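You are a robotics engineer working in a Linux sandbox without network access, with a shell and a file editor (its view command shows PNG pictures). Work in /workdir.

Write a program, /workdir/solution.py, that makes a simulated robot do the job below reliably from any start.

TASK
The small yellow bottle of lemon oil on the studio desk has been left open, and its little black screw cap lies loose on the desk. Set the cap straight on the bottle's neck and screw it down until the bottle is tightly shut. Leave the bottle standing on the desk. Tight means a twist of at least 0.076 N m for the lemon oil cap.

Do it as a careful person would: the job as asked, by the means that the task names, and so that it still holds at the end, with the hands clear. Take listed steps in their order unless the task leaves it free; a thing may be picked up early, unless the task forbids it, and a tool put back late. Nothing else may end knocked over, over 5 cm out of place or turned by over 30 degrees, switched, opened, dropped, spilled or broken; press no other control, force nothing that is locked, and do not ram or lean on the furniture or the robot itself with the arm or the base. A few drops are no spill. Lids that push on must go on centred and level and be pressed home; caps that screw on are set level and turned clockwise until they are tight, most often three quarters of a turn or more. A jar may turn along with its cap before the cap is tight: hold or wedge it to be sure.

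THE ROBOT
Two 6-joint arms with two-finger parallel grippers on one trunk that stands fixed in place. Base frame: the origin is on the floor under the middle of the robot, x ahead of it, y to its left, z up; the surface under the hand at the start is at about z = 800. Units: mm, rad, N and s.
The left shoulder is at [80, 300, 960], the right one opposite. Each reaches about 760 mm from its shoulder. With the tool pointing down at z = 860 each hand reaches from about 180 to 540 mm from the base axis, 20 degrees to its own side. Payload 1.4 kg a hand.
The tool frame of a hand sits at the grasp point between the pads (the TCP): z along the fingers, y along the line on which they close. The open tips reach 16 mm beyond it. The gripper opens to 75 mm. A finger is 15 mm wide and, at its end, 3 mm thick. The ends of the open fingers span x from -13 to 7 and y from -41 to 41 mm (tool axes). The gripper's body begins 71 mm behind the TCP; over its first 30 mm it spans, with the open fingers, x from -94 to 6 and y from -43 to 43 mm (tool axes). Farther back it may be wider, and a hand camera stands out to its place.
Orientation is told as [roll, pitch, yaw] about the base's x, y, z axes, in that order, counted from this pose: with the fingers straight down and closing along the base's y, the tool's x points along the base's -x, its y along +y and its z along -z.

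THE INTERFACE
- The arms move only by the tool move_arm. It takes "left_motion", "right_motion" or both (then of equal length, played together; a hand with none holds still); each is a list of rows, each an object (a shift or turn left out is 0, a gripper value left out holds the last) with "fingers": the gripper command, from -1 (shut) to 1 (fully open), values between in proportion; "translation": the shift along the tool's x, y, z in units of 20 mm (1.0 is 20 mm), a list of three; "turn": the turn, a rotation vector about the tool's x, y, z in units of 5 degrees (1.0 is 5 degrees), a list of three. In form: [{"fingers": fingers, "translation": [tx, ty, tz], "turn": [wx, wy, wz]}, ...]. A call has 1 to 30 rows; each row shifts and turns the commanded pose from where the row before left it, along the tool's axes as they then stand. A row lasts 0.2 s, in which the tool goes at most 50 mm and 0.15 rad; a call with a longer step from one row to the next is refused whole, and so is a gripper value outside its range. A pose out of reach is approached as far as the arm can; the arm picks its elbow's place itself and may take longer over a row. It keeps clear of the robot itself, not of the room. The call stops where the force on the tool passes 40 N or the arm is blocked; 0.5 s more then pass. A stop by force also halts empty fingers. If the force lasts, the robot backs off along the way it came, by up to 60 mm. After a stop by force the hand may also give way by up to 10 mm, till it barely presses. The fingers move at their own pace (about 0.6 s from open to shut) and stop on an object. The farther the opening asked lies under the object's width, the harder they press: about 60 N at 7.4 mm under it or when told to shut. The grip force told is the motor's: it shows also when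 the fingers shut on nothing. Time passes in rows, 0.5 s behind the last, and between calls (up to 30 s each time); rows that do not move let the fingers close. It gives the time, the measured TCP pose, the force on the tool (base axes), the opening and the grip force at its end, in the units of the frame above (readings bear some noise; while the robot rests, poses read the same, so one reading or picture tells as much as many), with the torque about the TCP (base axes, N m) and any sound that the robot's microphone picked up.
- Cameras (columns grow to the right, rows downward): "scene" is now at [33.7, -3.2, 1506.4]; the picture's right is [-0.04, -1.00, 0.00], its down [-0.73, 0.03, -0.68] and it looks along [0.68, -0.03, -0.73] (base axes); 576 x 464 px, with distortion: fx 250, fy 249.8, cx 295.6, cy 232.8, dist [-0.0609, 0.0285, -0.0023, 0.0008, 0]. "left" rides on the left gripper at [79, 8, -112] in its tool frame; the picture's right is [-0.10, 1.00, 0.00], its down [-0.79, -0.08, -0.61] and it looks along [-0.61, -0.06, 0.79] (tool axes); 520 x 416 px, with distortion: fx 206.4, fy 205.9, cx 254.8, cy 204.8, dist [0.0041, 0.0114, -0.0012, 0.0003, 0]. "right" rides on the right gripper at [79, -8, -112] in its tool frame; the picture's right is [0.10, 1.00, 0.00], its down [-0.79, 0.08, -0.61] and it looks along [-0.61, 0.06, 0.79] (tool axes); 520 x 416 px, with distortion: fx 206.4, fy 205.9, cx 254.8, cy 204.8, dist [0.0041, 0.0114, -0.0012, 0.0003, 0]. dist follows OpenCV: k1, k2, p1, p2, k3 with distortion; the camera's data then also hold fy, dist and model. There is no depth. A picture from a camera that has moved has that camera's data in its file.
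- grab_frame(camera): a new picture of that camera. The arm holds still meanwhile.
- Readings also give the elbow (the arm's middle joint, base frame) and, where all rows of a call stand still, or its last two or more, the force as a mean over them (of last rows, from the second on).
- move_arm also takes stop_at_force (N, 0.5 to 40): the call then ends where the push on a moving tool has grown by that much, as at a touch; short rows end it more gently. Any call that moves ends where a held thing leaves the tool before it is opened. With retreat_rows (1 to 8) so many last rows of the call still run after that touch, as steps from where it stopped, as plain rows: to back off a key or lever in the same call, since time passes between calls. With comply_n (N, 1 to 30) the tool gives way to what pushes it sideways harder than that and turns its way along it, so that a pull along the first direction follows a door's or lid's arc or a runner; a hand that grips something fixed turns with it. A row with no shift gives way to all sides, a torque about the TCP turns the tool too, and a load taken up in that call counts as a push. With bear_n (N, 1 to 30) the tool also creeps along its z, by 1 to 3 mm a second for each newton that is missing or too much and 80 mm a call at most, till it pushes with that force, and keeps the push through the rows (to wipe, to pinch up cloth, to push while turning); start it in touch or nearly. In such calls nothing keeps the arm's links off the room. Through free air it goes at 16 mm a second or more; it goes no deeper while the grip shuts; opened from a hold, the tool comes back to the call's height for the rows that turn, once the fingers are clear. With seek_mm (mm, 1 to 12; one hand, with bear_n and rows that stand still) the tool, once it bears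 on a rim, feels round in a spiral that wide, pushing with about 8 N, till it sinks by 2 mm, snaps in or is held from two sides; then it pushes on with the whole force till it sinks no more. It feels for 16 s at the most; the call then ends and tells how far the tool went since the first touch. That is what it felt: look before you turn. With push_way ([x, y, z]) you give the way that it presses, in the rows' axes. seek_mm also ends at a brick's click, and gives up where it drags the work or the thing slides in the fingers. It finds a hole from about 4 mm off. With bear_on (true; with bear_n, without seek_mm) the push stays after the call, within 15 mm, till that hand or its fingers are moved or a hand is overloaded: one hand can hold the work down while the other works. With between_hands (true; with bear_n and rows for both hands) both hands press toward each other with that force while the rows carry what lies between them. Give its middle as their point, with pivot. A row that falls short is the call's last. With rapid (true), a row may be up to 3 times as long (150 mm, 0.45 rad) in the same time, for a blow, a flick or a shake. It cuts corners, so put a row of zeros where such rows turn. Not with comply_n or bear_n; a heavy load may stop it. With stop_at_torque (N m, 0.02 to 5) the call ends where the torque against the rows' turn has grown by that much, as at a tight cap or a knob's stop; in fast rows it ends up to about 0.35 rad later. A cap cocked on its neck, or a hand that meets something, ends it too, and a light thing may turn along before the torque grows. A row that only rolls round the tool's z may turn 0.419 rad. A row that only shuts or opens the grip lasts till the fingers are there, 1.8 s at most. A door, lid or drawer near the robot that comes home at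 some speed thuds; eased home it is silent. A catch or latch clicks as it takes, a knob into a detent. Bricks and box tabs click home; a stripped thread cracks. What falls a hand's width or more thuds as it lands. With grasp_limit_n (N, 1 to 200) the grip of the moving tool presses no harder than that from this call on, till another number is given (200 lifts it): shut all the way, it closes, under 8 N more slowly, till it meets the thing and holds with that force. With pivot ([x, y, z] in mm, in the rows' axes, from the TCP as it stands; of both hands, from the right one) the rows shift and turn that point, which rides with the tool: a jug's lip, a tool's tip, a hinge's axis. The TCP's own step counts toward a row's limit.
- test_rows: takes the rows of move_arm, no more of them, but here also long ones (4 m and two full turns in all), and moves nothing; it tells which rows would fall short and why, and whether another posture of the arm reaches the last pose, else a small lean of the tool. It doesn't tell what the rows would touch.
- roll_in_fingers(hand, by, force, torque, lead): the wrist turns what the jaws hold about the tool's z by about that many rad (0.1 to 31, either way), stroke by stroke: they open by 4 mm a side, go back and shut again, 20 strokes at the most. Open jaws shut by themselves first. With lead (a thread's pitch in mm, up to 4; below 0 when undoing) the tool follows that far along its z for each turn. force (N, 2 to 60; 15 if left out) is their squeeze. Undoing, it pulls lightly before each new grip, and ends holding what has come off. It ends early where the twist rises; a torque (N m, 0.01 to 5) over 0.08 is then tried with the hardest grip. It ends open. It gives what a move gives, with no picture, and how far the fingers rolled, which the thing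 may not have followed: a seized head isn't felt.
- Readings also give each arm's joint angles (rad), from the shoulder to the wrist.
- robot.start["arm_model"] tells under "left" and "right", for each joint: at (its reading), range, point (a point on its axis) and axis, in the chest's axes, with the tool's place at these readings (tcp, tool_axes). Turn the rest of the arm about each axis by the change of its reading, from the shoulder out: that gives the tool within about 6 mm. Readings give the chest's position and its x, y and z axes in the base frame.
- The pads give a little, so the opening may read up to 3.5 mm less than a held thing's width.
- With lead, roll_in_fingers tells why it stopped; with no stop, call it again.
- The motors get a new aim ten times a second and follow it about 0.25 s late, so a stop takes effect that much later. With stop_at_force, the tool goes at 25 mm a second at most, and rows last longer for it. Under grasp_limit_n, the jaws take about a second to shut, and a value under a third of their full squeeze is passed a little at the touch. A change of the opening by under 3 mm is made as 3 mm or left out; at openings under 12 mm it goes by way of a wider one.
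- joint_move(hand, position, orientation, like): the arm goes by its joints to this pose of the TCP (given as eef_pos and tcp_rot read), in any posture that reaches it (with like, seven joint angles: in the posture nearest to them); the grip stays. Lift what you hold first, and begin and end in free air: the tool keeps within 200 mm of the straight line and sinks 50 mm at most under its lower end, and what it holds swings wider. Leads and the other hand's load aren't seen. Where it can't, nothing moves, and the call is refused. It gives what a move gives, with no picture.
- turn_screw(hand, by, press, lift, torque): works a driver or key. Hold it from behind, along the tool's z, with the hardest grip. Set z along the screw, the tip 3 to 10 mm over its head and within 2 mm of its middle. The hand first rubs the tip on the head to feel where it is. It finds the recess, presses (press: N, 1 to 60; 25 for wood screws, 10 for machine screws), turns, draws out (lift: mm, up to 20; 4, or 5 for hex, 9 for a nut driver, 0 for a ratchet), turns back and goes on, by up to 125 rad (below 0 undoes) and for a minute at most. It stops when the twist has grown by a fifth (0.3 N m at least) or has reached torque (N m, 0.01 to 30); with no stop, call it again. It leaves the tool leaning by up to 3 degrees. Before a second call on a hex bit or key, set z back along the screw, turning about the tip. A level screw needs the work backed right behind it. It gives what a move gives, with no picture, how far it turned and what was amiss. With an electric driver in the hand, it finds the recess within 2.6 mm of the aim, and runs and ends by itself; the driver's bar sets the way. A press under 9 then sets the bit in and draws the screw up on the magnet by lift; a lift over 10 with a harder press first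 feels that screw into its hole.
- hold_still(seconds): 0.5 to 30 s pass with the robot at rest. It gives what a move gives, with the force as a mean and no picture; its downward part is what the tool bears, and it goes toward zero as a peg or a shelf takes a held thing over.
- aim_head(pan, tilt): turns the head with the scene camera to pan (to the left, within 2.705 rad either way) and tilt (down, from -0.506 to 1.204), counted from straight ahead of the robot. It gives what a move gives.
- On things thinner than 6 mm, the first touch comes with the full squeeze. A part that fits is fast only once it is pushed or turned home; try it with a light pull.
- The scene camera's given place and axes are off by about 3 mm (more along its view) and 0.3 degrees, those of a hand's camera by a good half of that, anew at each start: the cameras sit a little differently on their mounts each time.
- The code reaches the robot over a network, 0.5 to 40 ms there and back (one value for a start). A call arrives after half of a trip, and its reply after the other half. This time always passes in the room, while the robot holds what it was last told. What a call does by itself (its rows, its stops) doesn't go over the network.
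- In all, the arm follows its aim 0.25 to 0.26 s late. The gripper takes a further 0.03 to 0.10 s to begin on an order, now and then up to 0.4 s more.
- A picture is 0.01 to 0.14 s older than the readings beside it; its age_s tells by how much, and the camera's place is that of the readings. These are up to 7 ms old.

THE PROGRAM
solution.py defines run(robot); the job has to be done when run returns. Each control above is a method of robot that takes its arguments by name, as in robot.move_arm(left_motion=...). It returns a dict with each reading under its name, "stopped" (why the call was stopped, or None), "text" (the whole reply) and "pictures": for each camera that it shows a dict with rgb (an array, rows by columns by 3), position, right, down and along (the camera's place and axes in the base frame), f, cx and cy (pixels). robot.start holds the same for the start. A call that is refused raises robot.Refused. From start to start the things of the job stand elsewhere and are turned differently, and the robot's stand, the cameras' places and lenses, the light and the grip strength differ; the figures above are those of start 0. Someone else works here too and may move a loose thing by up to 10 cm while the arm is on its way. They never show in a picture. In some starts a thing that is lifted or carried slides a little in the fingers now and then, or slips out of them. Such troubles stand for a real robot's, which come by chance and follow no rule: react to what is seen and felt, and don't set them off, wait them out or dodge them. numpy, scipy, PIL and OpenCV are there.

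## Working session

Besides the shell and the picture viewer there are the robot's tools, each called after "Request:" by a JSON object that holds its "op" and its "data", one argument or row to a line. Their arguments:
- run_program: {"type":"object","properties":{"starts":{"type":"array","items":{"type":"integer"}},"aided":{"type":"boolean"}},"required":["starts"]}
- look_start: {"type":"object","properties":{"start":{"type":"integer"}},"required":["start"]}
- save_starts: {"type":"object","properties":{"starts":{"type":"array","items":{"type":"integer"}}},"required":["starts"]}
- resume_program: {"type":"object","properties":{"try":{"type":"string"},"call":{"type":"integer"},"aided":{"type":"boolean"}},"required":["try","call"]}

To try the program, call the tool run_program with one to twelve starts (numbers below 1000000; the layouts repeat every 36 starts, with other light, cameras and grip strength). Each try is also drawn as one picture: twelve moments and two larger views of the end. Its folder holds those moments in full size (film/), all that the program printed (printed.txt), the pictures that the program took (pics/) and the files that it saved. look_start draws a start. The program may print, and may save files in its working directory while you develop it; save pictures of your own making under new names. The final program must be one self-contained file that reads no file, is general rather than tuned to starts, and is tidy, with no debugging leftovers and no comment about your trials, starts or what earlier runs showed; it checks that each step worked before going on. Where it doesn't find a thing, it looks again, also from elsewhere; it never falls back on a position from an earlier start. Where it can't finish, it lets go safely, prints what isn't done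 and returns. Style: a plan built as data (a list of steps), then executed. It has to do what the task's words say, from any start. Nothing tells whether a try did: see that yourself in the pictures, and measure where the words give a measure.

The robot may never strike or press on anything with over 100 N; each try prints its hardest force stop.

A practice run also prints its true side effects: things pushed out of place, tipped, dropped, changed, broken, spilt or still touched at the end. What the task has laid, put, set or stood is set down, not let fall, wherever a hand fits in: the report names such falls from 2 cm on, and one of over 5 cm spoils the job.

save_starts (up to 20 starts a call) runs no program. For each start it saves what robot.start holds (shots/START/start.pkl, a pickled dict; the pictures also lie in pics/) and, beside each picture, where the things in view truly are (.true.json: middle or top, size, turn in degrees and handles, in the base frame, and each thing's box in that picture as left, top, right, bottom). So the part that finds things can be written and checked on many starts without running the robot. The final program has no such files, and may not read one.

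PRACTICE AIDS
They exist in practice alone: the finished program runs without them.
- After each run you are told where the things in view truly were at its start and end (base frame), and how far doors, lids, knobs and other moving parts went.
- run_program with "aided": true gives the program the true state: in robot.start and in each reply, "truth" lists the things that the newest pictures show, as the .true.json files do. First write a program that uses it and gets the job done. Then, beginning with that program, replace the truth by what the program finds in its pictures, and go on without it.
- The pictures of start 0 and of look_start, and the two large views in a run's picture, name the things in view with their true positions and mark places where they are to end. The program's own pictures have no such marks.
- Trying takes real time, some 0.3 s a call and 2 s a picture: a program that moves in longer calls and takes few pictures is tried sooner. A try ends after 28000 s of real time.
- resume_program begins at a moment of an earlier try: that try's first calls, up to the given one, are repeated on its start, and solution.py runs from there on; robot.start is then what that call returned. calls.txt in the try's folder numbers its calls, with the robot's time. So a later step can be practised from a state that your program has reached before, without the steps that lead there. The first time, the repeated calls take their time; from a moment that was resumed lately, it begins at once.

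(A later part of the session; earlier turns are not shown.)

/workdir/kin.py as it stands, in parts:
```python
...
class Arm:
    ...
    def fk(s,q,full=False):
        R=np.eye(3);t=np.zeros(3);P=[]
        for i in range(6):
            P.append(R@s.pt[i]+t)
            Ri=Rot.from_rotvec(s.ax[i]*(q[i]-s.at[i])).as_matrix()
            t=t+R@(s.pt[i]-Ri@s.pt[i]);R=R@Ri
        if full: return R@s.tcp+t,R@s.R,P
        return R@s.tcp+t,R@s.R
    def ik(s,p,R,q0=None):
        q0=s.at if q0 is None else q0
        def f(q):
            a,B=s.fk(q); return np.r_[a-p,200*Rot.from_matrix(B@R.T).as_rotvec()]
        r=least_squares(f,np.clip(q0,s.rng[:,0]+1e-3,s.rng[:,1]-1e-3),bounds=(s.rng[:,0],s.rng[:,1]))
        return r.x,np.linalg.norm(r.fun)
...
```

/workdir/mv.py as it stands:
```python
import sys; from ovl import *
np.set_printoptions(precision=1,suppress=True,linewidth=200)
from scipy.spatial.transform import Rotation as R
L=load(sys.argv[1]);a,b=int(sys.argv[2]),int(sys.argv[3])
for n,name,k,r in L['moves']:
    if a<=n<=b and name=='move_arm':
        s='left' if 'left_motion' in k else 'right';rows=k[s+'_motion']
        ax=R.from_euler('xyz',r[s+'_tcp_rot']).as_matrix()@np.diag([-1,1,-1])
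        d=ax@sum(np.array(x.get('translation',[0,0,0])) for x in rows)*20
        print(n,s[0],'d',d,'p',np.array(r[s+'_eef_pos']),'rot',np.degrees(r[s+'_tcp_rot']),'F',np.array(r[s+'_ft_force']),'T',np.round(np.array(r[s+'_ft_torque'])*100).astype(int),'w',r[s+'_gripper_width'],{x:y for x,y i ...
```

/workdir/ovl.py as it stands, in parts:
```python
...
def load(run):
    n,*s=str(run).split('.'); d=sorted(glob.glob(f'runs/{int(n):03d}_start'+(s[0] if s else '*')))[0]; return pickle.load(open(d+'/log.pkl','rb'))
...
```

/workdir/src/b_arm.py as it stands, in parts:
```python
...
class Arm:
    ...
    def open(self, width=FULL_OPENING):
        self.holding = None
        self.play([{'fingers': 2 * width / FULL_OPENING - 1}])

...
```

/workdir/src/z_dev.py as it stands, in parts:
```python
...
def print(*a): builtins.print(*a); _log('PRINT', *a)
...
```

Request:
{"op": "run_program", "data": {
  "starts": [0,21,4,12,18,30],
  "aided": true
}}

```text
start 0: the program ran to its end; ended at 332 s after 361 calls; force stops 0; side effects: lemon oil tipped; lemon oil on the floor; lemon oil/cap on the floor; lemon oil was pushed out of place; picture: runs/028_start0/film.png
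truly, at the start (base frame, mm): lemon oil bottle middle [445.0, -210.0, 852.0], turned 68.0 degrees; headphones middle [521.0, 245.0, 842.0], turned -70.0 degrees; headphone lead middle [495.0, 423.0, 808.0]; right arrow key middle [367.0, -191.0, 678.0], slid to -0.0 (shut 0.0, open 2.0); down arrow key middle [367.0, -172.0, 678.0], slid to -0.0 (shut 0.0, open 2.0); microphone boom middle [515.0, -455.0, 1027.0], turned to -0.0 degrees (shut -5.0, open 45.0); left arrow key middle [367.0, -152.0, 678.0], slid to -0.0 (shut 0.0, open 2.0); left control key middle [367.0, 136.0, 678.0], slid to -0.0 (shut 0.0, open 2.0); left alt key middle [367.0, 107.0, 678.0], slid to -0.0 (shut 0.0, open 2.0); right control key middle [367.0, -96.0, 678.0], slid to -0.0 (shut 0.0, open 2.0); function key middle [367.0, 82.0, 678.0], slid to -0.0 (shut 0.0, open 2.0); gate pedal middle [700.0, -295.0, 820.0], turned -95.0 degrees; right alt key middle [367.0, -66.0, 678.0], slid to -0.0 (shut 0.0, open 2.0); chorus pedal footswitch middle [696.0, -217.0, 847.0], slid to -0.0 (shut 0.0, open 4.0); lemon oil cap middle [530.0, -10.0, 811.0], turned -90.0 degrees; monitor controller mono switch middle [732.0, 255.0, 868.0], turned to -0.0 degrees (shut 0.0, open 38.0)
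truly, at the end (base frame, mm): headphones middle [524.0, 250.0, 842.0], turned -69.0 degrees; right arrow key middle [367.0, -191.0, 678.0], slid to -0.0 (shut 0.0, open 2.0); down arrow key middle [367.0, -172.0, 678.0], slid to -0.0 (shut 0.0, open 2.0); left arrow key middle [367.0, -152.0, 678.0], slid to -0.0 (shut 0.0, open 2.0); up arrow key middle [387.0, -172.0, 678.0], slid to -0.0 (shut 0.0, open 2.0); headphone lead middle [496.0, 424.0, 808.0]; left control key middle [367.0, 136.0, 678.0], slid to -0.0 (shut 0.0, open 2.0); right control key middle [367.0, -96.0, 678.0], slid to -0.0 (shut 0.0, open 2.0); right shift key middle [391.0, -106.0, 678.0], slid to -0.0 (shut 0.0, open 2.0); left shift key middle [391.0, 135.0, 678.0], slid to -0.0 (shut 0.0, open 2.0); microphone boom middle [515.0, -455.0, 1027.0], turned to -0.0 degrees (shut -5.0, open 45.0); left alt key middle [367.0, 107.0, 678.0], slid to -0.0 (shut 0.0, open 2.0); z key middle [391.0, 110.0, 678.0], slid to -0.0 (shut 0.0, open 2.0); right alt key middle [367.0, -66.0, 678.0], slid to -0.0 (shut 0.0, open 2.0); function key middle [367.0, 82.0, 678.0], slid to -0.0 (shut 0.0, open 2.0); slash key middle [391.0, -66.0, 678.0], slid to -0.0 (shut 0.0, open 2.0)
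truly, parts that move: right arrow key slides from 0 (shut) to 2 (open) mm: -0 at the start, -0 to -0 on the way, -0 at the end; down arrow key slides from 0 (shut) to 2 (open) mm: -0 at the start, -0 to -0 on the way, -0 at the end; microphone boom turns from -5 (shut) to 45 (open) degrees: -0 at the start, -0 to -0 on the way, -0 at the end; left arrow key slides from 0 (shut) to 2 (open) mm: -0 at the start, -0 to -0 on the way, -0 at the end; left control key slides from 0 (shut) to 2 (open) mm: -0 at the start, -0 to -0 on the way, -0 at the end; left alt key slides from 0 (shut) to 2 (open) mm: -0 at the start, -0 to -0 on the way, -0 at the end; right control key slides from 0 (shut) to 2 (open) mm: -0 at the start, -0 to -0 on the way, -0 at the end; function key slides from 0 (shut) to 2 (open) mm: -0 at the start, -0 to -0 on the way, -0 at the end
Could not tighten the cap: the capped bottle is not where it was.
Could not look over the desk: the bottle is not to be seen.
Could not look over the desk: the bottle is not to be seen.
Could not look over the desk: the bottle is not to be seen.
Could not look over the desk: the bottle is not to be seen.
Could not look over the desk: the bottle is not to be seen.
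Could not look over the desk: the bottle is not to be seen.
Not done: the cap is not screwed tight.

start 21: the program ran to its end; ended at 515 s after 579 calls; force stops 0; side effects: none; picture: runs/028_start21/film.png
truly, at the start (base frame, mm): lemon oil bottle middle [565.0, 72.0, 852.0], turned 75.0 degrees; headphones middle [471.0, 345.0, 842.0], turned -70.0 degrees; left control key middle [317.0, 236.0, 678.0], slid to -0.0 (shut 0.0, open 2.0); microphone boom middle [465.0, -355.0, 1027.0], turned to -0.0 degrees (shut -5.0, open 45.0); left alt key middle [317.0, 207.0, 678.0], slid to -0.0 (shut 0.0, open 2.0); function key middle [317.0, 182.0, 678.0], slid to -0.0 (shut 0.0, open 2.0); headphone lead middle [445.0, 523.0, 808.0]; space bar middle [317.0, 110.0, 678.0], slid to -0.0 (shut 0.0, open 2.0); lemon oil cap middle [480.0, 90.0, 811.0], turned -90.0 degrees; right arrow key middle [317.0, -91.0, 678.0], slid to -0.0 (shut 0.0, open 2.0); down arrow key middle [317.0, -72.0, 678.0], slid to -0.0 (shut 0.0, open 2.0); computer keyboard middle [359.0, 70.0, 667.0], turned -90.0 degrees; left arrow key middle [317.0, -52.0, 678.0], slid to -0.0 (shut 0.0, open 2.0); gate pedal footswitch middle [616.0, -192.0, 847.0], slid to -0.0 (shut 0.0, open 4.0); right alt key middle [317.0, 34.0, 678.0], slid to -0.0 (shut 0.0, open 2.0); right control key middle [317.0, 4.0, 678.0], slid to -0.0 (shut 0.0, open 2.0)
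truly, at the end (base frame, mm): lemon oil bottle middle [558.0, 79.0, 852.0], turned 28.0 degrees; headphones middle [471.0, 345.0, 842.0], turned -70.0 degrees; microphone boom middle [465.0, -355.0, 1027.0], turned to -0.0 degrees (shut -5.0, open 45.0); left control key middle [317.0, 236.0, 678.0], slid to -0.0 (shut 0.0, open 2.0); left alt key middle [317.0, 207.0, 678.0], slid to -0.0 (shut 0.0, open 2.0); function key middle [317.0, 182.0, 678.0], slid to -0.0 (shut 0.0, open 2.0); right arrow key middle [317.0, -91.0, 678.0], slid to -0.0 (shut 0.0, open 2.0); space bar middle [317.0, 110.0, 678.0], slid to -0.0 (shut 0.0, open 2.0); down arrow key middle [317.0, -72.0, 678.0], slid to -0.0 (shut 0.0, open 2.0); lemon oil cap middle [558.0, 79.0, 897.0], turned 13.0 degrees; left arrow key middle [317.0, -52.0, 678.0], slid to -0.0 (shut 0.0, open 2.0); headphone lead middle [445.0, 523.0, 808.0]; computer keyboard middle [359.0, 70.0, 667.0], turned -90.0 degrees; right alt key middle [317.0, 34.0, 678.0], slid to -0.0 (shut 0.0, open 2.0); gate pedal footswitch middle [616.0, -192.0, 847.0], slid to -0.0 (shut 0.0, open 4.0); right control key middle [317.0, 4.0, 678.0], slid to -0.0 (shut 0.0, open 2.0)
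truly, parts that move: left control key slides from 0 (shut) to 2 (open) mm: -0 at the start, -0 to -0 on the way, -0 at the end; microphone boom turns from -5 (shut) to 45 (open) degrees: -0 at the start, -0 to -0 on the way, -0 at the end; left alt key slides from 0 (shut) to 2 (open) mm: -0 at the start, -0 to -0 on the way, -0 at the end; function key slides from 0 (shut) to 2 (open) mm: -0 at the start, -0 to -0 on the way, -0 at the end; space bar slides from 0 (shut) to 2 (open) mm: -0 at the start, -0 to -0 on the way, -0 at the end; right arrow key slides from 0 (shut) to 2 (open) mm: -0 at the start, -0 to -0 on the way, -0 at the end; down arrow key slides from 0 (shut) to 2 (open) mm: -0 at the start, -0 to -0 on the way, -0 at the end; left arrow key slides from 0 (shut) to 2 (open) mm: -0 at the start, -0 to -0 on the way, -0 at the end
Could not tighten the cap: the capped bottle is not where it was.
Could not tighten the cap: the capped bottle is not where it was.
Could not tighten the cap: the capped bottle is not where it was.
The bottle is tightly shut and stands on the desk.

start 4: the program ran to its end; ended at 253 s after 263 calls; force stops 0; side effects: lemon oil/cap is still touched; picture: runs/028_start4/film.png
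truly, at the start (base frame, mm): lemon oil bottle middle [504.0, 7.0, 852.0], turned 99.0 degrees; headphones middle [421.0, 295.0, 842.0], turned -70.0 degrees; headphone lead middle [395.0, 473.0, 808.0]; chorus pedal footswitch middle [596.0, -167.0, 847.0], slid to -0.0 (shut 0.0, open 4.0); gate pedal middle [600.0, -245.0, 820.0], turned -95.0 degrees; microphone boom middle [415.0, -405.0, 1027.0], turned to -0.0 degrees (shut -5.0, open 45.0); left control key middle [267.0, 186.0, 678.0], slid to -0.0 (shut 0.0, open 2.0); gate pedal level knob middle [635.0, -233.0, 848.0], turned to 108.0 degrees (shut 0.0, open 270.0); gate pedal depth knob middle [633.0, -263.0, 848.0], turned to 108.0 degrees (shut 0.0, open 270.0); chorus pedal middle [630.0, -165.0, 820.0], turned -86.0 degrees; left alt key middle [267.0, 157.0, 678.0], slid to -0.0 (shut 0.0, open 2.0); preamp power switch middle [632.0, -340.0, 911.0], turned to 38.0 degrees (shut 0.0, open 38.0); pick box lid middle [620.0, -85.0, 849.0], turned -78.0 degrees; lemon oil cap middle [430.0, 40.0, 811.0], turned -90.0 degrees; pick box middle [620.0, -85.0, 823.0], turned -78.0 degrees; chorus pedal depth knob middle [665.0, -178.0, 848.0], turned to 108.0 degrees (shut 0.0, open 270.0)
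truly, at the end (base frame, mm): lemon oil bottle middle [342.0, -6.0, 852.0], turned 111.0 degrees; lemon oil cap middle [399.0, 104.0, 928.0], turned -81.0 degrees; headphones middle [421.0, 295.0, 842.0], turned -70.0 degrees; microphone boom middle [415.0, -405.0, 1027.0], turned to -0.0 degrees (shut -5.0, open 45.0); space bar middle [267.0, 60.0, 678.0], slid to -0.0 (shut 0.0, open 2.0); computer keyboard middle [309.0, 20.0, 667.0], turned -90.0 degrees; gate pedal footswitch middle [566.0, -242.0, 847.0], slid to -0.0 (shut 0.0, open 4.0); pick box lid middle [620.0, -85.0, 849.0], turned -78.0 degrees; mint tin middle [680.0, 220.0, 995.0], turned -80.0 degrees; left control key middle [267.0, 186.0, 678.0], slid to -0.0 (shut 0.0, open 2.0); pick box middle [620.0, -85.0, 823.0], turned -78.0 degrees; monitor controller mono switch middle [632.0, 305.0, 868.0], turned to -0.0 degrees (shut 0.0, open 38.0); mint tin lid middle [680.0, 220.0, 1036.0], turned -80.0 degrees; headphones middle [729.0, 50.0, 842.0], turned -90.0 degrees; right alt key middle [267.0, -16.0, 678.0], slid to -0.0 (shut 0.0, open 2.0); right control key middle [267.0, -46.0, 678.0], slid to -0.0 (shut 0.0, open 2.0)
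truly, parts that move: chorus pedal footswitch slides from 0 (shut) to 4 (open) mm: -0 at the start, -0 to -0 on the way, -0 at the end; microphone boom turns from -5 (shut) to 45 (open) degrees: -0 at the start, -0 to -0 on the way, -0 at the end; left control key slides from 0 (shut) to 2 (open) mm: -0 at the start, -0 to -0 on the way, -0 at the end; gate pedal level knob turns from 0 (shut) to 270 (open) degrees: 108 at the start, 108 to 108 on the way, 108 at the end; gate pedal depth knob turns from 0 (shut) to 270 (open) degrees: 108 at the start, 108 to 108 on the way, 108 at the end; left alt key slides from 0 (shut) to 2 (open) mm: -0 at the start, -0 to -0 on the way, -0 at the end; preamp power switch turns from 0 (shut) to 38 (open) degrees: 38 at the start, 38 to 38 on the way, 38 at the end; chorus pedal depth knob turns from 0 (shut) to 270 (open) degrees: 108 at the start, 108 to 108 on the way, 108 at the end
Could not bring the hand above the bottle: the left arm fell short of its way.
Could not bring the hand above the bottle: the left arm fell short of its way.
Could not put the cap down again: the left arm does not get to its place.
Could not put the cap down again: the left arm does not get to its place.
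Could not put the cap down again: the left arm does not get to its place.
Could not put the cap down again: the left arm does not get to its place.
Could not put the cap down again: the left arm does not get to its place.
Not done: the cap is not screwed tight.

start 12: the program ran to its end; ended at 357 s after 365 calls; force stops 0; side effects: lemon oil tipped; lemon oil was pushed out of place; picture: runs/028_start12/film.png
truly, at the start (base frame, mm): lemon oil bottle middle [530.0, -104.0, 852.0], turned -3.0 degrees; headphones middle [421.0, 345.0, 842.0], turned -70.0 degrees; microphone boom middle [415.0, -355.0, 1027.0], turned to -0.0 degrees (shut -5.0, open 45.0); left control key middle [267.0, 236.0, 678.0], slid to -0.0 (shut 0.0, open 2.0); left alt key middle [267.0, 207.0, 678.0], slid to -0.0 (shut 0.0, open 2.0); function key middle [267.0, 182.0, 678.0], slid to -0.0 (shut 0.0, open 2.0); headphone lead middle [395.0, 523.0, 808.0]; lemon oil cap middle [430.0, 90.0, 811.0], turned -90.0 degrees; right arrow key middle [267.0, -91.0, 678.0], slid to -0.0 (shut 0.0, open 2.0); down arrow key middle [267.0, -72.0, 678.0], slid to -0.0 (shut 0.0, open 2.0); gate pedal footswitch middle [566.0, -192.0, 847.0], slid to -0.0 (shut 0.0, open 4.0); space bar middle [267.0, 110.0, 678.0], slid to -0.0 (shut 0.0, open 2.0); left arrow key middle [267.0, -52.0, 678.0], slid to -0.0 (shut 0.0, open 2.0); gate pedal middle [600.0, -195.0, 820.0], turned -95.0 degrees; computer keyboard middle [309.0, 70.0, 667.0], turned -90.0 degrees; right control key middle [267.0, 4.0, 678.0], slid to -0.0 (shut 0.0, open 2.0)
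truly, at the end (base frame, mm): lemon oil bottle middle [339.0, -15.0, 823.0], turned -4.0 degrees; headphones middle [421.0, 345.0, 842.0], turned -70.0 degrees; microphone boom middle [415.0, -355.0, 1027.0], turned to -0.0 degrees (shut -5.0, open 45.0); lemon oil cap middle [335.0, -62.0, 823.0], turned 176.0 degrees; left control key middle [267.0, 236.0, 678.0], slid to -0.0 (shut 0.0, open 2.0); left alt key middle [267.0, 207.0, 678.0], slid to -0.0 (shut 0.0, open 2.0); function key middle [267.0, 182.0, 678.0], slid to -0.0 (shut 0.0, open 2.0); right arrow key middle [267.0, -91.0, 678.0], slid to -0.0 (shut 0.0, open 2.0); gate pedal footswitch middle [566.0, -192.0, 847.0], slid to -0.0 (shut 0.0, open 4.0); space bar middle [267.0, 110.0, 678.0], slid to -0.0 (shut 0.0, open 2.0); down arrow key middle [267.0, -72.0, 678.0], slid to -0.0 (shut 0.0, open 2.0); headphone lead middle [395.0, 523.0, 808.0]; left arrow key middle [267.0, -52.0, 678.0], slid to -0.0 (shut 0.0, open 2.0); computer keyboard middle [309.0, 70.0, 667.0], turned -90.0 degrees; gate pedal middle [600.0, -195.0, 820.0], turned -95.0 degrees; chorus pedal footswitch middle [596.0, -117.0, 847.0], slid to -0.0 (shut 0.0, open 4.0)
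truly, parts that move: microphone boom turns from -5 (shut) to 45 (open) degrees: -0 at the start, -0 to -0 on the way, -0 at the end; left control key slides from 0 (shut) to 2 (open) mm: -0 at the start, -0 to -0 on the way, -0 at the end; left alt key slides from 0 (shut) to 2 (open) mm: -0 at the start, -0 to -0 on the way, -0 at the end; function key slides from 0 (shut) to 2 (open) mm: -0 at the start, -0 to -0 on the way, -0 at the end; right arrow key slides from 0 (shut) to 2 (open) mm: -0 at the start, -0 to -0 on the way, -0 at the end; down arrow key slides from 0 (shut) to 2 (open) mm: -0 at the start, -0 to -0 on the way, -0 at the end; gate pedal footswitch slides from 0 (shut) to 4 (open) mm: -0 at the start, -0 to -0 on the way, -0 at the end; space bar slides from 0 (shut) to 2 (open) mm: -0 at the start, -0 to -0 on the way, -0 at the end
Could not stand the bottle within upright reach: the bottle is not where it was.
Could not tighten the cap: the capped bottle is not where it was.
Could not stand the cap within upright reach: the cap is not where it was.
Could not stand the cap within upright reach: the cap is not where it was.
Could not stand the cap within upright reach: the cap is not where it was.
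Could not stand the cap within upright reach: the cap is not where it was.
Not done: the cap is not screwed tight.

start 18: the program ran to its end; ended at 611 s after 710 calls; force stops 0; side effects: lemon oil tipped; lemon oil on the floor; lemon oil/cap on the floor; lemon oil was pushed out of place; picture: runs/028_start18/film.png
truly, at the start (base frame, mm): lemon oil bottle middle [420.0, -177.0, 852.0], turned -16.0 degrees; headphones middle [471.0, 245.0, 842.0], turned -70.0 degrees; headphone lead middle [445.0, 423.0, 808.0]; microphone boom middle [465.0, -455.0, 1027.0], turned to -0.0 degrees (shut -5.0, open 45.0); right arrow key middle [317.0, -191.0, 678.0], slid to -0.0 (shut 0.0, open 2.0); down arrow key middle [317.0, -172.0, 678.0], slid to -0.0 (shut 0.0, open 2.0); gate pedal middle [650.0, -295.0, 820.0], turned -95.0 degrees; left arrow key middle [317.0, -152.0, 678.0], slid to -0.0 (shut 0.0, open 2.0); left control key middle [317.0, 136.0, 678.0], slid to -0.0 (shut 0.0, open 2.0); left alt key middle [317.0, 107.0, 678.0], slid to -0.0 (shut 0.0, open 2.0); gate pedal depth knob middle [683.0, -313.0, 848.0], turned to 108.0 degrees (shut 0.0, open 270.0); gate pedal level knob middle [685.0, -283.0, 848.0], turned to 108.0 degrees (shut 0.0, open 270.0); preamp power switch middle [682.0, -390.0, 911.0], turned to 38.0 degrees (shut 0.0, open 38.0); chorus pedal middle [680.0, -215.0, 820.0], turned -86.0 degrees; right control key middle [317.0, -96.0, 678.0], slid to -0.0 (shut 0.0, open 2.0); function key middle [317.0, 82.0, 678.0], slid to -0.0 (shut 0.0, open 2.0)
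truly, at the end (base frame, mm): lemon oil bottle middle [295.0, 378.0, 23.0], turned -75.0 degrees; headphones middle [471.0, 245.0, 842.0], turned -70.0 degrees; headphone lead middle [445.0, 423.0, 808.0]; right arrow key middle [317.0, -191.0, 678.0], slid to -0.0 (shut 0.0, open 2.0); down arrow key middle [317.0, -172.0, 678.0], slid to -0.0 (shut 0.0, open 2.0); left arrow key middle [317.0, -152.0, 678.0], slid to -0.0 (shut 0.0, open 2.0); microphone boom middle [465.0, -455.0, 1027.0], turned to -0.0 degrees (shut -5.0, open 45.0); right control key middle [317.0, -96.0, 678.0], slid to -0.0 (shut 0.0, open 2.0); left control key middle [317.0, 136.0, 678.0], slid to -0.0 (shut 0.0, open 2.0); left alt key middle [317.0, 107.0, 678.0], slid to -0.0 (shut 0.0, open 2.0); right alt key middle [317.0, -66.0, 678.0], slid to -0.0 (shut 0.0, open 2.0); function key middle [317.0, 82.0, 678.0], slid to -0.0 (shut 0.0, open 2.0); gate pedal footswitch middle [616.0, -292.0, 847.0], slid to -0.0 (shut 0.0, open 4.0); computer keyboard middle [359.0, -30.0, 667.0], turned -90.0 degrees; space bar middle [317.0, 10.0, 678.0], slid to -0.0 (shut 0.0, open 2.0); chorus pedal footswitch middle [646.0, -217.0, 847.0], slid to -0.0 (shut 0.0, open 4.0)
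truly, parts that move: microphone boom turns from -5 (shut) to 45 (open) degrees: -0 at the start, -0 to -0 on the way, -0 at the end; right arrow key slides from 0 (shut) to 2 (open) mm: -0 at the start, -0 to -0 on the way, -0 at the end; down arrow key slides from 0 (shut) to 2 (open) mm: -0 at the start, -0 to -0 on the way, -0 at the end; left arrow key slides from 0 (shut) to 2 (open) mm: -0 at the start, -0 to -0 on the way, -0 at the end; left control key slides from 0 (shut) to 2 (open) mm: -0 at the start, -0 to -0 on the way, -0 at the end; left alt key slides from 0 (shut) to 2 (open) mm: -0 at the start, -0 to -0 on the way, -0 at the end; gate pedal depth knob turns from 0 (shut) to 270 (open) degrees: 108 at the start, 108 to 108 on the way, 108 at the end; gate pedal level knob turns from 0 (shut) to 270 (open) degrees: 108 at the start, 108 to 108 on the way, 108 at the end
Could not stand the cap within upright reach: the left arm does not get to its place.
Could not tighten the cap: the capped bottle is not where it was.
Could not tighten the cap: the capped bottle is not where it was.
Could not tighten the cap: the capped bottle is not where it was.
Could not look over the desk: the cap is not to be seen.
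Could not stand the cap within upright reach: the cap is not where it was.
Could not look over the desk: the cap is not to be seen.
Not done: the cap is not screwed tight.

start 30: the program ran to its end; ended at 385 s after 418 calls; force stops 0; side effects: lemon oil tipped; lemon oil on the floor; lemon oil/cap on the floor; lemon oil was pushed out of place; picture: runs/028_start30/film.png
truly, at the start (base frame, mm): lemon oil bottle middle [601.0, -69.0, 852.0], turned -11.0 degrees; headphones middle [521.0, 295.0, 842.0], turned -70.0 degrees; headphone lead middle [495.0, 473.0, 808.0]; left shift key middle [391.0, 185.0, 678.0], slid to -0.0 (shut 0.0, open 2.0); left control key middle [367.0, 186.0, 678.0], slid to -0.0 (shut 0.0, open 2.0); z key middle [391.0, 160.0, 678.0], slid to -0.0 (shut 0.0, open 2.0); left alt key middle [367.0, 157.0, 678.0], slid to -0.0 (shut 0.0, open 2.0); x key middle [391.0, 140.0, 678.0], slid to -0.0 (shut 0.0, open 2.0); right arrow key middle [367.0, -141.0, 678.0], slid to -0.0 (shut 0.0, open 2.0); function key middle [367.0, 132.0, 678.0], slid to -0.0 (shut 0.0, open 2.0); c key middle [391.0, 121.0, 678.0], slid to -0.0 (shut 0.0, open 2.0); microphone boom middle [515.0, -405.0, 1027.0], turned to -0.0 degrees (shut -5.0, open 45.0); down arrow key middle [367.0, -122.0, 678.0], slid to -0.0 (shut 0.0, open 2.0); up arrow key middle [387.0, -122.0, 678.0], slid to -0.0 (shut 0.0, open 2.0); v key middle [391.0, 101.0, 678.0], slid to -0.0 (shut 0.0, open 2.0); left arrow key middle [367.0, -102.0, 678.0], slid to -0.0 (shut 0.0, open 2.0)
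truly, at the end (base frame, mm): lemon oil bottle middle [370.0, 462.0, 23.0], turned -128.0 degrees; headphones middle [521.0, 295.0, 842.0], turned -70.0 degrees; microphone boom middle [515.0, -405.0, 1027.0], turned to -0.0 degrees (shut -5.0, open 45.0); right arrow key middle [367.0, -141.0, 678.0], slid to -0.0 (shut 0.0, open 2.0); left control key middle [367.0, 186.0, 678.0], slid to -0.0 (shut 0.0, open 2.0); down arrow key middle [367.0, -122.0, 678.0], slid to -0.0 (shut 0.0, open 2.0); left shift key middle [391.0, 185.0, 678.0], slid to -0.0 (shut 0.0, open 2.0); left alt key middle [367.0, 157.0, 678.0], slid to -0.0 (shut 0.0, open 2.0); up arrow key middle [387.0, -122.0, 678.0], slid to -0.0 (shut 0.0, open 2.0); z key middle [391.0, 160.0, 678.0], slid to -0.0 (shut 0.0, open 2.0); left arrow key middle [367.0, -102.0, 678.0], slid to -0.0 (shut 0.0, open 2.0); function key middle [367.0, 132.0, 678.0], slid to -0.0 (shut 0.0, open 2.0); x key middle [391.0, 140.0, 678.0], slid to -0.0 (shut 0.0, open 2.0); c key middle [391.0, 121.0, 678.0], slid to -0.0 (shut 0.0, open 2.0); headphone lead middle [495.0, 473.0, 808.0]; v key middle [391.0, 101.0, 678.0], slid to -0.0 (shut 0.0, open 2.0)
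truly, parts that move: left shift key slides from 0 (shut) to 2 (open) mm: -0 at the start, -0 to -0 on the way, -0 at the end; left control key slides from 0 (shut) to 2 (open) mm: -0 at the start, -0 to -0 on the way, -0 at the end; z key slides from 0 (shut) to 2 (open) mm: -0 at the start, -0 to -0 on the way, -0 at the end; left alt key slides from 0 (shut) to 2 (open) mm: -0 at the start, -0 to -0 on the way, -0 at the end; x key slides from 0 (shut) to 2 (open) mm: -0 at the start, -0 to -0 on the way, -0 at the end; right arrow key slides from 0 (shut) to 2 (open) mm: -0 at the start, -0 to -0 on the way, -0 at the end; function key slides from 0 (shut) to 2 (open) mm: -0 at the start, -0 to -0 on the way, -0 at the end; c key slides from 0 (shut) to 2 (open) mm: -0 at the start, -0 to -0 on the way, -0 at the end
Could not tighten the cap: the capped bottle is not where it was.
Could not look over the desk: the cap is not to be seen.
Could not look over the desk: the cap is not to be seen.
Could not stand the cap within upright reach: the cap is not where it was.
Could not stand the bottle within upright reach: the bottle is not where it was.
Could not look over the desk: the cap is not to be seen.
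Not done: the cap is not screwed tight.
```

```bash
cd /workdir; for s in 0 12; do grep -E "==|stroke|rim_h|PRINT|!|pic" runs/028_start$s/log.txt | sed -n '/start the thread/,$p' | head -22 | cut -c1-170; echo; done
```

```text
== start the thread @ 180
 pic29 @184 left b[390, 43, 852] t0 y102 c[390, 43, 900] t0 y-15
  rim_height @182-184 90.31
  stroke @184-233 False Tz -6 -2 0 2 -1 1 *-4 0 -3 -1 1 7 6 2 4 1 2 4 9 3 11 8 5 4 7 8 9 7 9 6 6 7 7 6 2 3 0
== tighten the cap @ 233
   ! heard: thud
 pic30 @238 left b[-4, 541, 23] t90 y23
PRINT Could not tighten the cap: the capped bottle is not where it was.
== let go @ 238
== look over the desk @ 240
 pic31 @245 scene b[-4, 541, 23] t90 y23
 pic32 @247 scene b[-4, 541, 23] t90 y23
 pic33 @249 scene b[-4, 541, 23] t90 y23
 pic34 @252 left b[-4, 541, 23] t90 y23
 pic35 @258 right
PRINT Could not look over the desk: the bottle is not to be seen.
== let go @ 261
== look over the desk @ 263
 pic36 @265 scene
 pic37 @267 scene
 pic38 @269 scene
 pic39 @272 left

== start the thread @ 161
 pic27 @165 left b[366, 10, 852] t0 y20 c[366, 10, 900] t0 y-21
  rim_height @163-165 90.04
  stroke @165-211 False Tz 3 -6 2 -6 2 2 *2 3 1 -4 -3 6 8 6 6 9 8 6 4 9 8 5 9 10 8 9 6 11 9 6 6 5 2 -1 2 3 -1
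== tighten the cap @ 211
 pic28 @217 left b[339, -15, 823] t90 y-4 c[335, -62, 823] t90 y176
PRINT Could not tighten the cap: the capped bottle is not where it was.
== let go @ 217
== look over the desk @ 219
 pic29 @224 scene b[339, -15, 823] t90 y-4 c[335, -62, 823] t90 y176
 pic30 @226 scene b[339, -15, 823] t90 y-4 c[335, -62, 823] t90 y176
 pic31 @228 scene b[339, -15, 823] t90 y-4 c[335, -62, 823] t90 y176
 pic32 @231 left b[339, -15, 823] t90 y-4 c[335, -62, 823] t90 y176
 pic33 @237 right b[339, -15, 823] t90 y-4 c[335, -62, 823] t90 y176
== stand the cap within upright reach @ 240
 pic34 @246 left b[339, -15, 823] t90 y-4 c[335, -62, 823] t90 y176
 pic35 @248 left b[339, -15, 823] t90 y-4 c[335, -62, 823] t90 y176
PRINT Could not stand the cap within upright reach: the cap is not where it was.
== let go @ 248
== look over the desk @ 250
 pic36 @255 scene b[339, -15, 823] t90 y-4 c[335, -62, 823] t90 y176
 pic37 @257 scene b[339, -15, 823] t90 y-4 c[335, -62, 823] t90 y176
```

```bash
cd /workdir; python mv.py 28.12 172 216 | cut -c1-150
```

```text
172 l d [-0.9  1.1 -0.3] p [365.5   9.4 908.8] rot [ 0.3  0.6 54.4] F [ 2.7 -2.5  1.1] T [ 4 -1  3] w 48.0 
173 l d [-0.3  0.1  1.4] p [365.2   9.7 908.8] rot [ 0.4  0.6 54.4] F [ 0.  -0.3  0. ] T [ 0 -2  4] w 48.0 
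174 l d [-0.  -0.3  1.4] p [364.6  10.4 908.8] rot [ 0.6  0.6 54.4] F [ 2.9 -1.9  0.2] T [-3  1  3] w 48.0 
175 l d [ 0.6 -1.   1.4] p [363.9  10.5 909.7] rot [ 0.8  0.6 54.3] F [-2.6  2.  -2.2] T [-3 -7  3] w 48.0 
176 l d [ 1.3 -1.   0.5] p [365.3   8.3 909.6] rot [ 0.2  0.5 54.2] F [-0.8  0.7 -1.6] T [-5 -2 -6] w 48.0 
177 l d [-0.1  1.2  0.6] p [365.8   9.1 909.6] rot [ 0.2  0.4 54.5] F [ 4.  -2.2 -0.8] T [-1  5  2] w 48.0 
178 l d [-0.6  0.4  0.6] p [365.3   8.8 909.7] rot [ 0.2  0.4 54.5] F [ 2.6 -1.8 -0.1] T [-2 -3 -6] w 48.0 
179 l d [-0.1  0.7  0.5] p [365.7   9.6 909.6] rot [ 0.3  0.7 54.4] F [ 0.4 -0.1 -1.2] T [ 0 -4  2] w 48.0 
180 l d [-0.5 -0.1  0.6] p [365.3   9.2 909.7] rot [ 0.3  0.7 54.4] F [ 0.8 -0.9  0. ] T [-3  1  2] w 48.0 
181 l d [0. 0. 0.] p [365.1   9.8 909.7] rot [ 0.5  0.5 54.5] F [ 3.1 -1.9  0.7] T [1 7 2] w 20.6 {'grasp_limit_n': 60}
182 l d [  7.8  -0.4 -12.2] p [366.5  10.7 909.1] rot [ 0.4  0.3 54.7] F [-3.   2.8  2. ] T [3 2 3] w 20.6 
183 l d [-13.   14.  -14.8] p [365.2  11.3 908.3] rot [ 0.7  0.2 54.6] F [ 1.5 -0.9  7.5] T [-13 -12   1] w 20.6 
184 l d [ 6.2 -3.4 -2.1] p [365.5  10.8 908.1] rot [ 0.5  0.2 54.6] F [0.8 0.1 9.8] T [ 1 -6 -4] w 20.6 
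185 l d [ 2.9 -0.1 -0.1] p [366.2  11.1 908.5] rot [ 0.4  0.1 54.7] F [ 1.1 -0.9  9.2] T [ 3 -1 -3] w 20.6 
186 l d [ 3.4 -2.4 -0.5] p [366.3  11.3 908.3] rot [ 0.2  0.2 51.5] F [-5.6  3.   6.3] T [ 3 14  6] w 20.6 
187 l d [-21.3  14.4  -9.4] p [363.6  12.7 908.1] rot [ 0.6  0.2 47.9] F [-3.   1.5  8.4] T [6 2 8] w 20.6 
188 l d [-10.7   7.7  -3.8] p [362.7  12.6 907.8] rot [ 0.8  0.3 44.2] F [ 3.4 -3.  11.3] T [  0 -12   6] w 20.6 
189 l d [ 12.6 -11.7   4. ] p [363.2  11.1 907.9] rot [ 0.8  0.5 40.2] F [ 2.4 -1.1 11.4] T [  0 -16   6] w 20.6 
190 l d [ 9.4 -5.9  3.1] p [364.7  11.2 907.8] rot [ 0.1  0.4 36.4] F [-5.8  3.5  8.3] T [11 -1  9] w 20.6 
191 l d [-19.7  14.9  -5.4] p [361.4  12.5 907.8] rot [ 0.7  0.6 32.7] F [ 2.8 -1.7 12.8] T [  1 -12   8] w 20.6 
192 l d [10.2 -8.2  4.9] p [362.   11.8 907.8] rot [ 0.7  0.5 29.1] F [-4.1  3.8  8.2] T [-23 -10   6] w 20.6 
193 l d [-12.3  10.9  -3.5] p [361.1  12.5 907.7] rot [ 0.9  0.6 25. ] F [-1.8  1.2 10.2] T [-14 -20   4] w 20.6 
194 l d [-3.5  2.2  0.6] p [359.8  13.9 907.8] rot [ 1.1  0.7 21.1] F [ 0.4  1.7 10.3] T [-33 -21   9] w 20.6 
195 l d [3.6 0.1 1. ] p [359.6  15.3 907.8] rot [ 1.   0.9 17.4] F [-1.9  1.8  9.5] T [-27 -34   8] w 20.6 
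196 l d [-1.9  2.3 -0. ] p [359.5  15.5 907.8] rot [ 1.   0.9 13.5] F [-0.7 -0.3 10.4] T [-32 -29   5] w 20.6 
197 l d [ 1.6 -5.   1.8] p [359.5  15.3 907.9] rot [0.7 1.  9.5] F [-2.4  2.3  9.3] T [-28 -20   9] w 20.6 
198 l d [-5.   4.4 -0.3] p [357.1  17.  908.2] rot [1.4 1.6 5.3] F [-3.7  2.9  9.1] T [-36 -47  10] w 20.6 
199 l d [-5.5  5.   0.1] p [351.   20.9 908.7] rot [2.1 2.7 0.8] F [ 4.7 -2.6 11.2] T [-41 -34   8] w 20.6 
200 l d [ 18.6 -15.5   0.9] p [352.7  19.6 908. ] rot [ 1.8  2.6 -2.9] F [-4.8  4.6  8.2] T [-35 -16   9] w 20.6 
201 l d [-12.3  11.3  -1.1] p [351.3  21.6 908.2] rot [ 1.6  3.  -7. ] F [ 0.9 -1.5 11.5] T [-38 -31   6] w 20.6 
202 l d [ 6.5 -9.9  2.6] p [351.8  20.8 908.5] rot [  1.2   2.8 -10.7] F [-1.4  1.2 10. ] T [-27 -20  11] w 20.6 
203 l d [-1.8  0.5  0.8] p [350.9  22.1 908.2] rot [  1.2   3.1 -14.6] F [-6.3  4.6  8.4] T [-27 -28   9] w 20.6 
204 l d [-15.2  12.3   0.3] p [343.3  26.3 908.5] rot [  1.7   5.1 -18.9] F [-3.4  2.6  9.4] T [-34 -41   6] w 20.6 
205 l d [-4.8  3.9  1.1] p [337.6  29.2 908.9] rot [  1.5   6.7 -22.9] F [ 3.3 -2.1 10.7] T [-37 -38   6] w 20.6 
206 l d [10.7 -9.8 12.3] p [338.   28.7 909.4] rot [  1.4   6.5 -23.1] F [-1.7  3.1  4.9] T [-23 -17   5] w 20.6 
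207 l d [-5.   6.8  8.1] p [331.3  37.3 910.8] rot [  2.7   8.9 -23.4] F [ 3.9 -3.   4.9] T [-22 -17   2] w 20.6 
208 l d [ 11.7 -10.6   3.6] p [332.7  35.7 910.5] rot [  2.6   8.5 -23.3] F [ 4.4 -4.   4.6] T [-4  1 -1] w 20.6 
209 l d [ 11.  -11.2   3.5] p [339.4  29.8 909.8] rot [  1.6   6.3 -23.4] F [-3.7  3.1  0.7] T [3 3 2] w 20.6 
210 l d [-12.1  10.3   3.2] p [337.2  32.1 910.4] rot [  1.9   7.  -23.4] F [ 2.  -2.   0.7] T [-2  2  3] w 20.6 
211 l d [ 5.8 -6.1 -0.3] p [338.2  31.2 910.1] rot [  1.9   6.8 -23.4] F [-5.1  4.2 -1.2] T [ 5  5 -1] w 20.6 
212 l d [0. 0. 0.] p [337.3  32.7 910.8] rot [  2.    7.1 -23.4] F [-3.8  3.5 -1.7] T [-3  0  2] w 47.7 
213 l d [31.8  3.7 12.2] p [370.6   3.5 915.3] rot [-1.   0.9 64.2] F [ 5.1 -3.8  0.7] T [ 0  6 -6] w 47.7 
214 l d [-5.2  6.   5.2] p [364.1   9.3 916.2] rot [ 0.8  0.5 64.3] F [-2.   1.8 -3.5] T [-5 -1  1] w 47.7 
215 l d [1.1 0.3 4. ] p [365.2   9.3 921.5] rot [ 0.3  0.3 64.4] F [ 2.8 -0.7 -3.2] T [-5  6 -6] w 47.7 
216 l d [0. 0. 0.] p [365.4   9.5 921.4] rot [ 0.3  0.3 64.4] F [ 1.2 -0.4 -1.4] T [-3  2  0] w 47.7 
```

```bash
cd /workdir; cat > stiff.py <<'EOF'
import sys; from ovl import *
import kin
np.set_printoptions(precision=2,suppress=True,linewidth=200)
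from scipy.spatial.transform import Rotation as R
def jac(A,q):
    p,Rt=A.fk(q);J=np.zeros((6,6))
    for i in range(6):
        d=np.zeros(6);d[i]=1e-5;p2,R2=A.fk(q+d);J[:3,i]=(p2-p)/1e-5/1000;J[3:,i]=R.from_matrix(R2@Rt.T).as_rotvec()/1e-5
    return J
def go(run,st,a,b,every=1):
    S=pickle.load(open(f'shots/{st}/start.pkl','rb'));L=load(run);s='left';A=kin.Arm(S,s);P=None
    for n,name,k,r in L['moves']:
        if name!='move_arm' or not a<=n<=b: continue
        q=np.array(r[s+'_joint angles'])[A.idx];W=np.r_[r[s+'_ft_force'],r[s+'_ft_torque']];J=jac(A,q);tau=-J.T@W
        if P is None: P,Rc=A.fk(q)
        else:
            for x in k[s+'_motion']:
                P=P+Rc@np.array(x.get('translation',[0,0,0.]))*20;Rc=Rc@R.from_rotvec(np.radians(np.array(x.get('turn',[0,0,0.]))*5)).as_matrix()
        qc,e=A.ik(P,Rc,q)
        if (n-a)%every==0: print(n,'dq',np.degrees(qc-q).round(1),'tau',tau.round(1),'tauFz',(-J[2]*W[2]).round(1),'q',np.degrees(q).round(0))
if __name__=='__main__': go(sys.argv[1],int(sys.argv[2]),int(sys.argv[3]),int(sys.argv[4]),int(sys.argv[5]))
EOF
python stiff.py 27 5 1 40 2; grep -E "grip|stroke|rim_h|PRINT|!|pic" runs/028_start21/log.txt | sed -n '/rim_h/,$p' | head -32 | cut -c1-170
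```

```text
1 dq [0. 0. 0. 0. 0. 0.] tau [-0.5 -0.2 -0.   0.1  0.2  0. ] tauFz [ 0.  -0.2 -0.2 -0.  -0.   0. ] q [41. 28. 84. 63. 92. 93.]
3 dq [-0.1  5.2  2.8  0.7  4.   0.1] tau [-0.4  5.9  3.  -0.9  0.8  0.1] tauFz [-0.   6.4  4.4  0.3  0.6 -0. ] q [41. 28. 85. 64. 92. 93.]
5 dq [-0.5  7.   4.   2.4  6.2  0.2] tau [-0.9  8.3  5.3 -0.1  1.2  0.1] tauFz [-0.   8.5  5.8  0.3  0.8 -0. ] q [41. 29. 85. 64. 92. 93.]
7 dq [-0.6  7.7  4.7  2.3  6.9 -0.6] tau [-0.8  9.6  7.1  0.8  1.2 -0.2] tauFz [-0.   9.6  6.4  0.3  0.9 -0. ] q [41. 29. 84. 64. 92. 90.]
9 dq [-0.3  7.7  4.7  0.8  6.2 -0.6] tau [-0.3  9.4  5.6 -0.5  1.  -0. ] tauFz [ 0.   9.5  6.2  0.1  0.9 -0. ] q [40. 31. 82. 65. 92. 83.]
11 dq [-0.3  7.9  4.4 -0.4  6.4 -0.4] tau [-0.2 10.2  6.9  0.3  1.1 -0.2] tauFz [-0.  10.2  6.5  0.   0.9 -0. ] q [41. 32. 80. 65. 92. 75.]
13 dq [-0.3  8.   4.2 -1.6  7.  -0.7] tau [-0.2 10.   5.9 -0.6  1.  -0. ] tauFz [-0.  10.2  6.4 -0.1  0.9 -0. ] q [41. 33. 78. 66. 92. 69.]
15 dq [-0.2  7.8  4.5 -0.6  7.4 -0.8] tau [-0.3  9.6  5.6 -0.5  0.9 -0. ] tauFz [-0.   9.5  5.9 -0.2  0.8 -0. ] q [41. 34. 76. 67. 92. 61.]
17 dq [-0.1  7.5  4.4 -2.8  6.8 -0.9] tau [-0.6  8.8  4.5 -1.   0.9 -0. ] tauFz [ 0.   8.9  5.4 -0.3  0.7 -0. ] q [41. 35. 74. 67. 92. 54.]
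19 dq [-0.1  7.9  4.5 -1.5  6.4 -1.4] tau [ 0.1  9.7  5.4 -0.8  0.7 -0.1] tauFz [-0.   9.6  5.8 -0.4  0.7 -0. ] q [42. 36. 73. 68. 92. 48.]
21 dq [ 0.   8.1  4.  -1.7  5.9 -1.8] tau [-0.1  9.3  5.1 -0.9  0.8 -0.1] tauFz [ 0.   9.4  5.6 -0.5  0.5 -0. ] q [42. 37. 72. 68. 92. 41.]
23 dq [-0.1  8.2  4.4 -1.9  5.5 -1.6] tau [ 0.2 10.7  6.5 -0.3  0.7 -0.1] tauFz [-0.  10.6  6.2 -0.6  0.5  0. ] q [43. 38. 70. 69. 92. 34.]
25 dq [-0.1  8.2  4.  -3.4  4.9 -1.6] tau [-0.  10.6  6.7 -0.1  0.6 -0.2] tauFz [-0.  10.5  6.1 -0.7  0.4  0. ] q [43. 39. 69. 69. 92. 27.]
27 dq [ 0.2  5.9  2.9 -1.9  3.7 -1.4] tau [ 0.1  6.8  3.5 -1.   0.3 -0.1] tauFz [-0.   7.2  4.2 -0.4  0.2  0. ] q [43. 39. 69. 69. 92. 23.]
29 dq [ 0.2  2.6  0.7  1.3  1.7 -0.5] tau [ 0.2  2.3  1.3 -0.1  0.1 -0. ] tauFz [-0.   2.1  1.2 -0.2  0.1  0. ] q [43. 38. 69. 70. 92. 23.]
31 dq [ 0.3  0.9 -0.1 -2.   0.4 -0.1] tau [ 0.2  0.4 -0.3 -0.6 -0.   0. ] tauFz [-0.   0.6  0.3 -0.   0.   0. ] q [43. 39. 68. 69. 92. 23.]
  rim_height @222-224 88.56
  grip @238-239 left [369.2  35.5 903.6] w20.9 lev[0.8 3. ]
  stroke @224-269 False Tz -6 1 2 0 3 -2 *2 2 7 3 -4 11 4 8 6 10 8 7 10 3 9 8 3 10 7 6 -1 8 7 4 2 5 8 5 3 3 1
 pic39 @274 left b[324, 81, 852] t0 y60 c[324, 81, 899] t0 y-104
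PRINT Could not tighten the cap: the capped bottle is not where it was.
 pic40 @281 scene b[324, 81, 852] t0 y60 c[324, 81, 899] t0 y-104
 pic41 @286 left b[324, 81, 852] t0 y60 c[324, 81, 899] t0 y-104
 pic42 @290 left b[324, 81, 852] t0 y60 c[324, 81, 899] t0 y-104
 pic43 @296 left b[324, 81, 852] t0 y60 c[324, 81, 899] t0 y-104
  rim_height @294-296 88.18
  grip @309-310 left [326.2  83.6 903.6] w21.1 lev[0.6 3.4]
  stroke @296-340 False Tz 3 -3 4 5 -1 4 *-2 2 0 1 -2 7 11 10 7 4 10 9 11 14 12 17 14 11 13 14 12 13 14 10 13 10 1 0 6 2 5
 pic44 @346 left b[313, 94, 852] t1 y59 c[314, 94, 899] t1 y-178
PRINT Could not tighten the cap: the capped bottle is not where it was.
 pic45 @353 scene b[313, 95, 852] t0 y59 c[313, 95, 898] t0 y-178
 pic46 @359 right b[313, 95, 852] t0 y59 c[313, 95, 898] t0 y-178
 pic47 @364 right b[313, 95, 852] t0 y59 c[313, 95, 898] t0 y-178
  grip @374-375 right [323.8  93.7 832.8] w43.4 lev[0. 0.]
 pic48 @405 scene b[351, 17, 852] t0 y48 c[351, 17, 898] t0 y170
 pic49 @410 left b[351, 17, 852] t0 y48 c[351, 17, 898] t0 y170
 pic50 @413 left b[351, 17, 852] t0 y48 c[351, 17, 898] t0 y170
 pic51 @418 left b[351, 17, 852] t0 y48 c[351, 17, 898] t0 y170
  rim_height @416-418 87.10
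  grip @424-425 left [354.3  17.9 905.7] w21.1 lev[1.3 3.4]
  stroke @418-455 False Tz 3 6 3 4 4 6 *0 1 -1 3 5 8 5 8 9 7 11 12 10 11 11 13 10 14 10 11 14 13 14 15 16 0 7 6 2 5 4
 pic52 @460 left b[335, 33, 855] t11 y45 c[341, 27, 899] t11 y91
PRINT Could not tighten the cap: the capped bottle is not where it was.
 pic53 @467 scene b[327, 40, 852] t0 y45 c[327, 40, 897] t0 y92
 pic54 @472 left b[327, 40, 852] t0 y45 c[327, 40, 897] t0 y92
 pic55 @476 left b[327, 40, 852] t0 y45 c[327, 40, 897] t0 y92
 pic56 @481 left b[327, 40, 852] t0 y45 c[327, 40, 897] t0 y92
  rim_height @479-481 86.27
```

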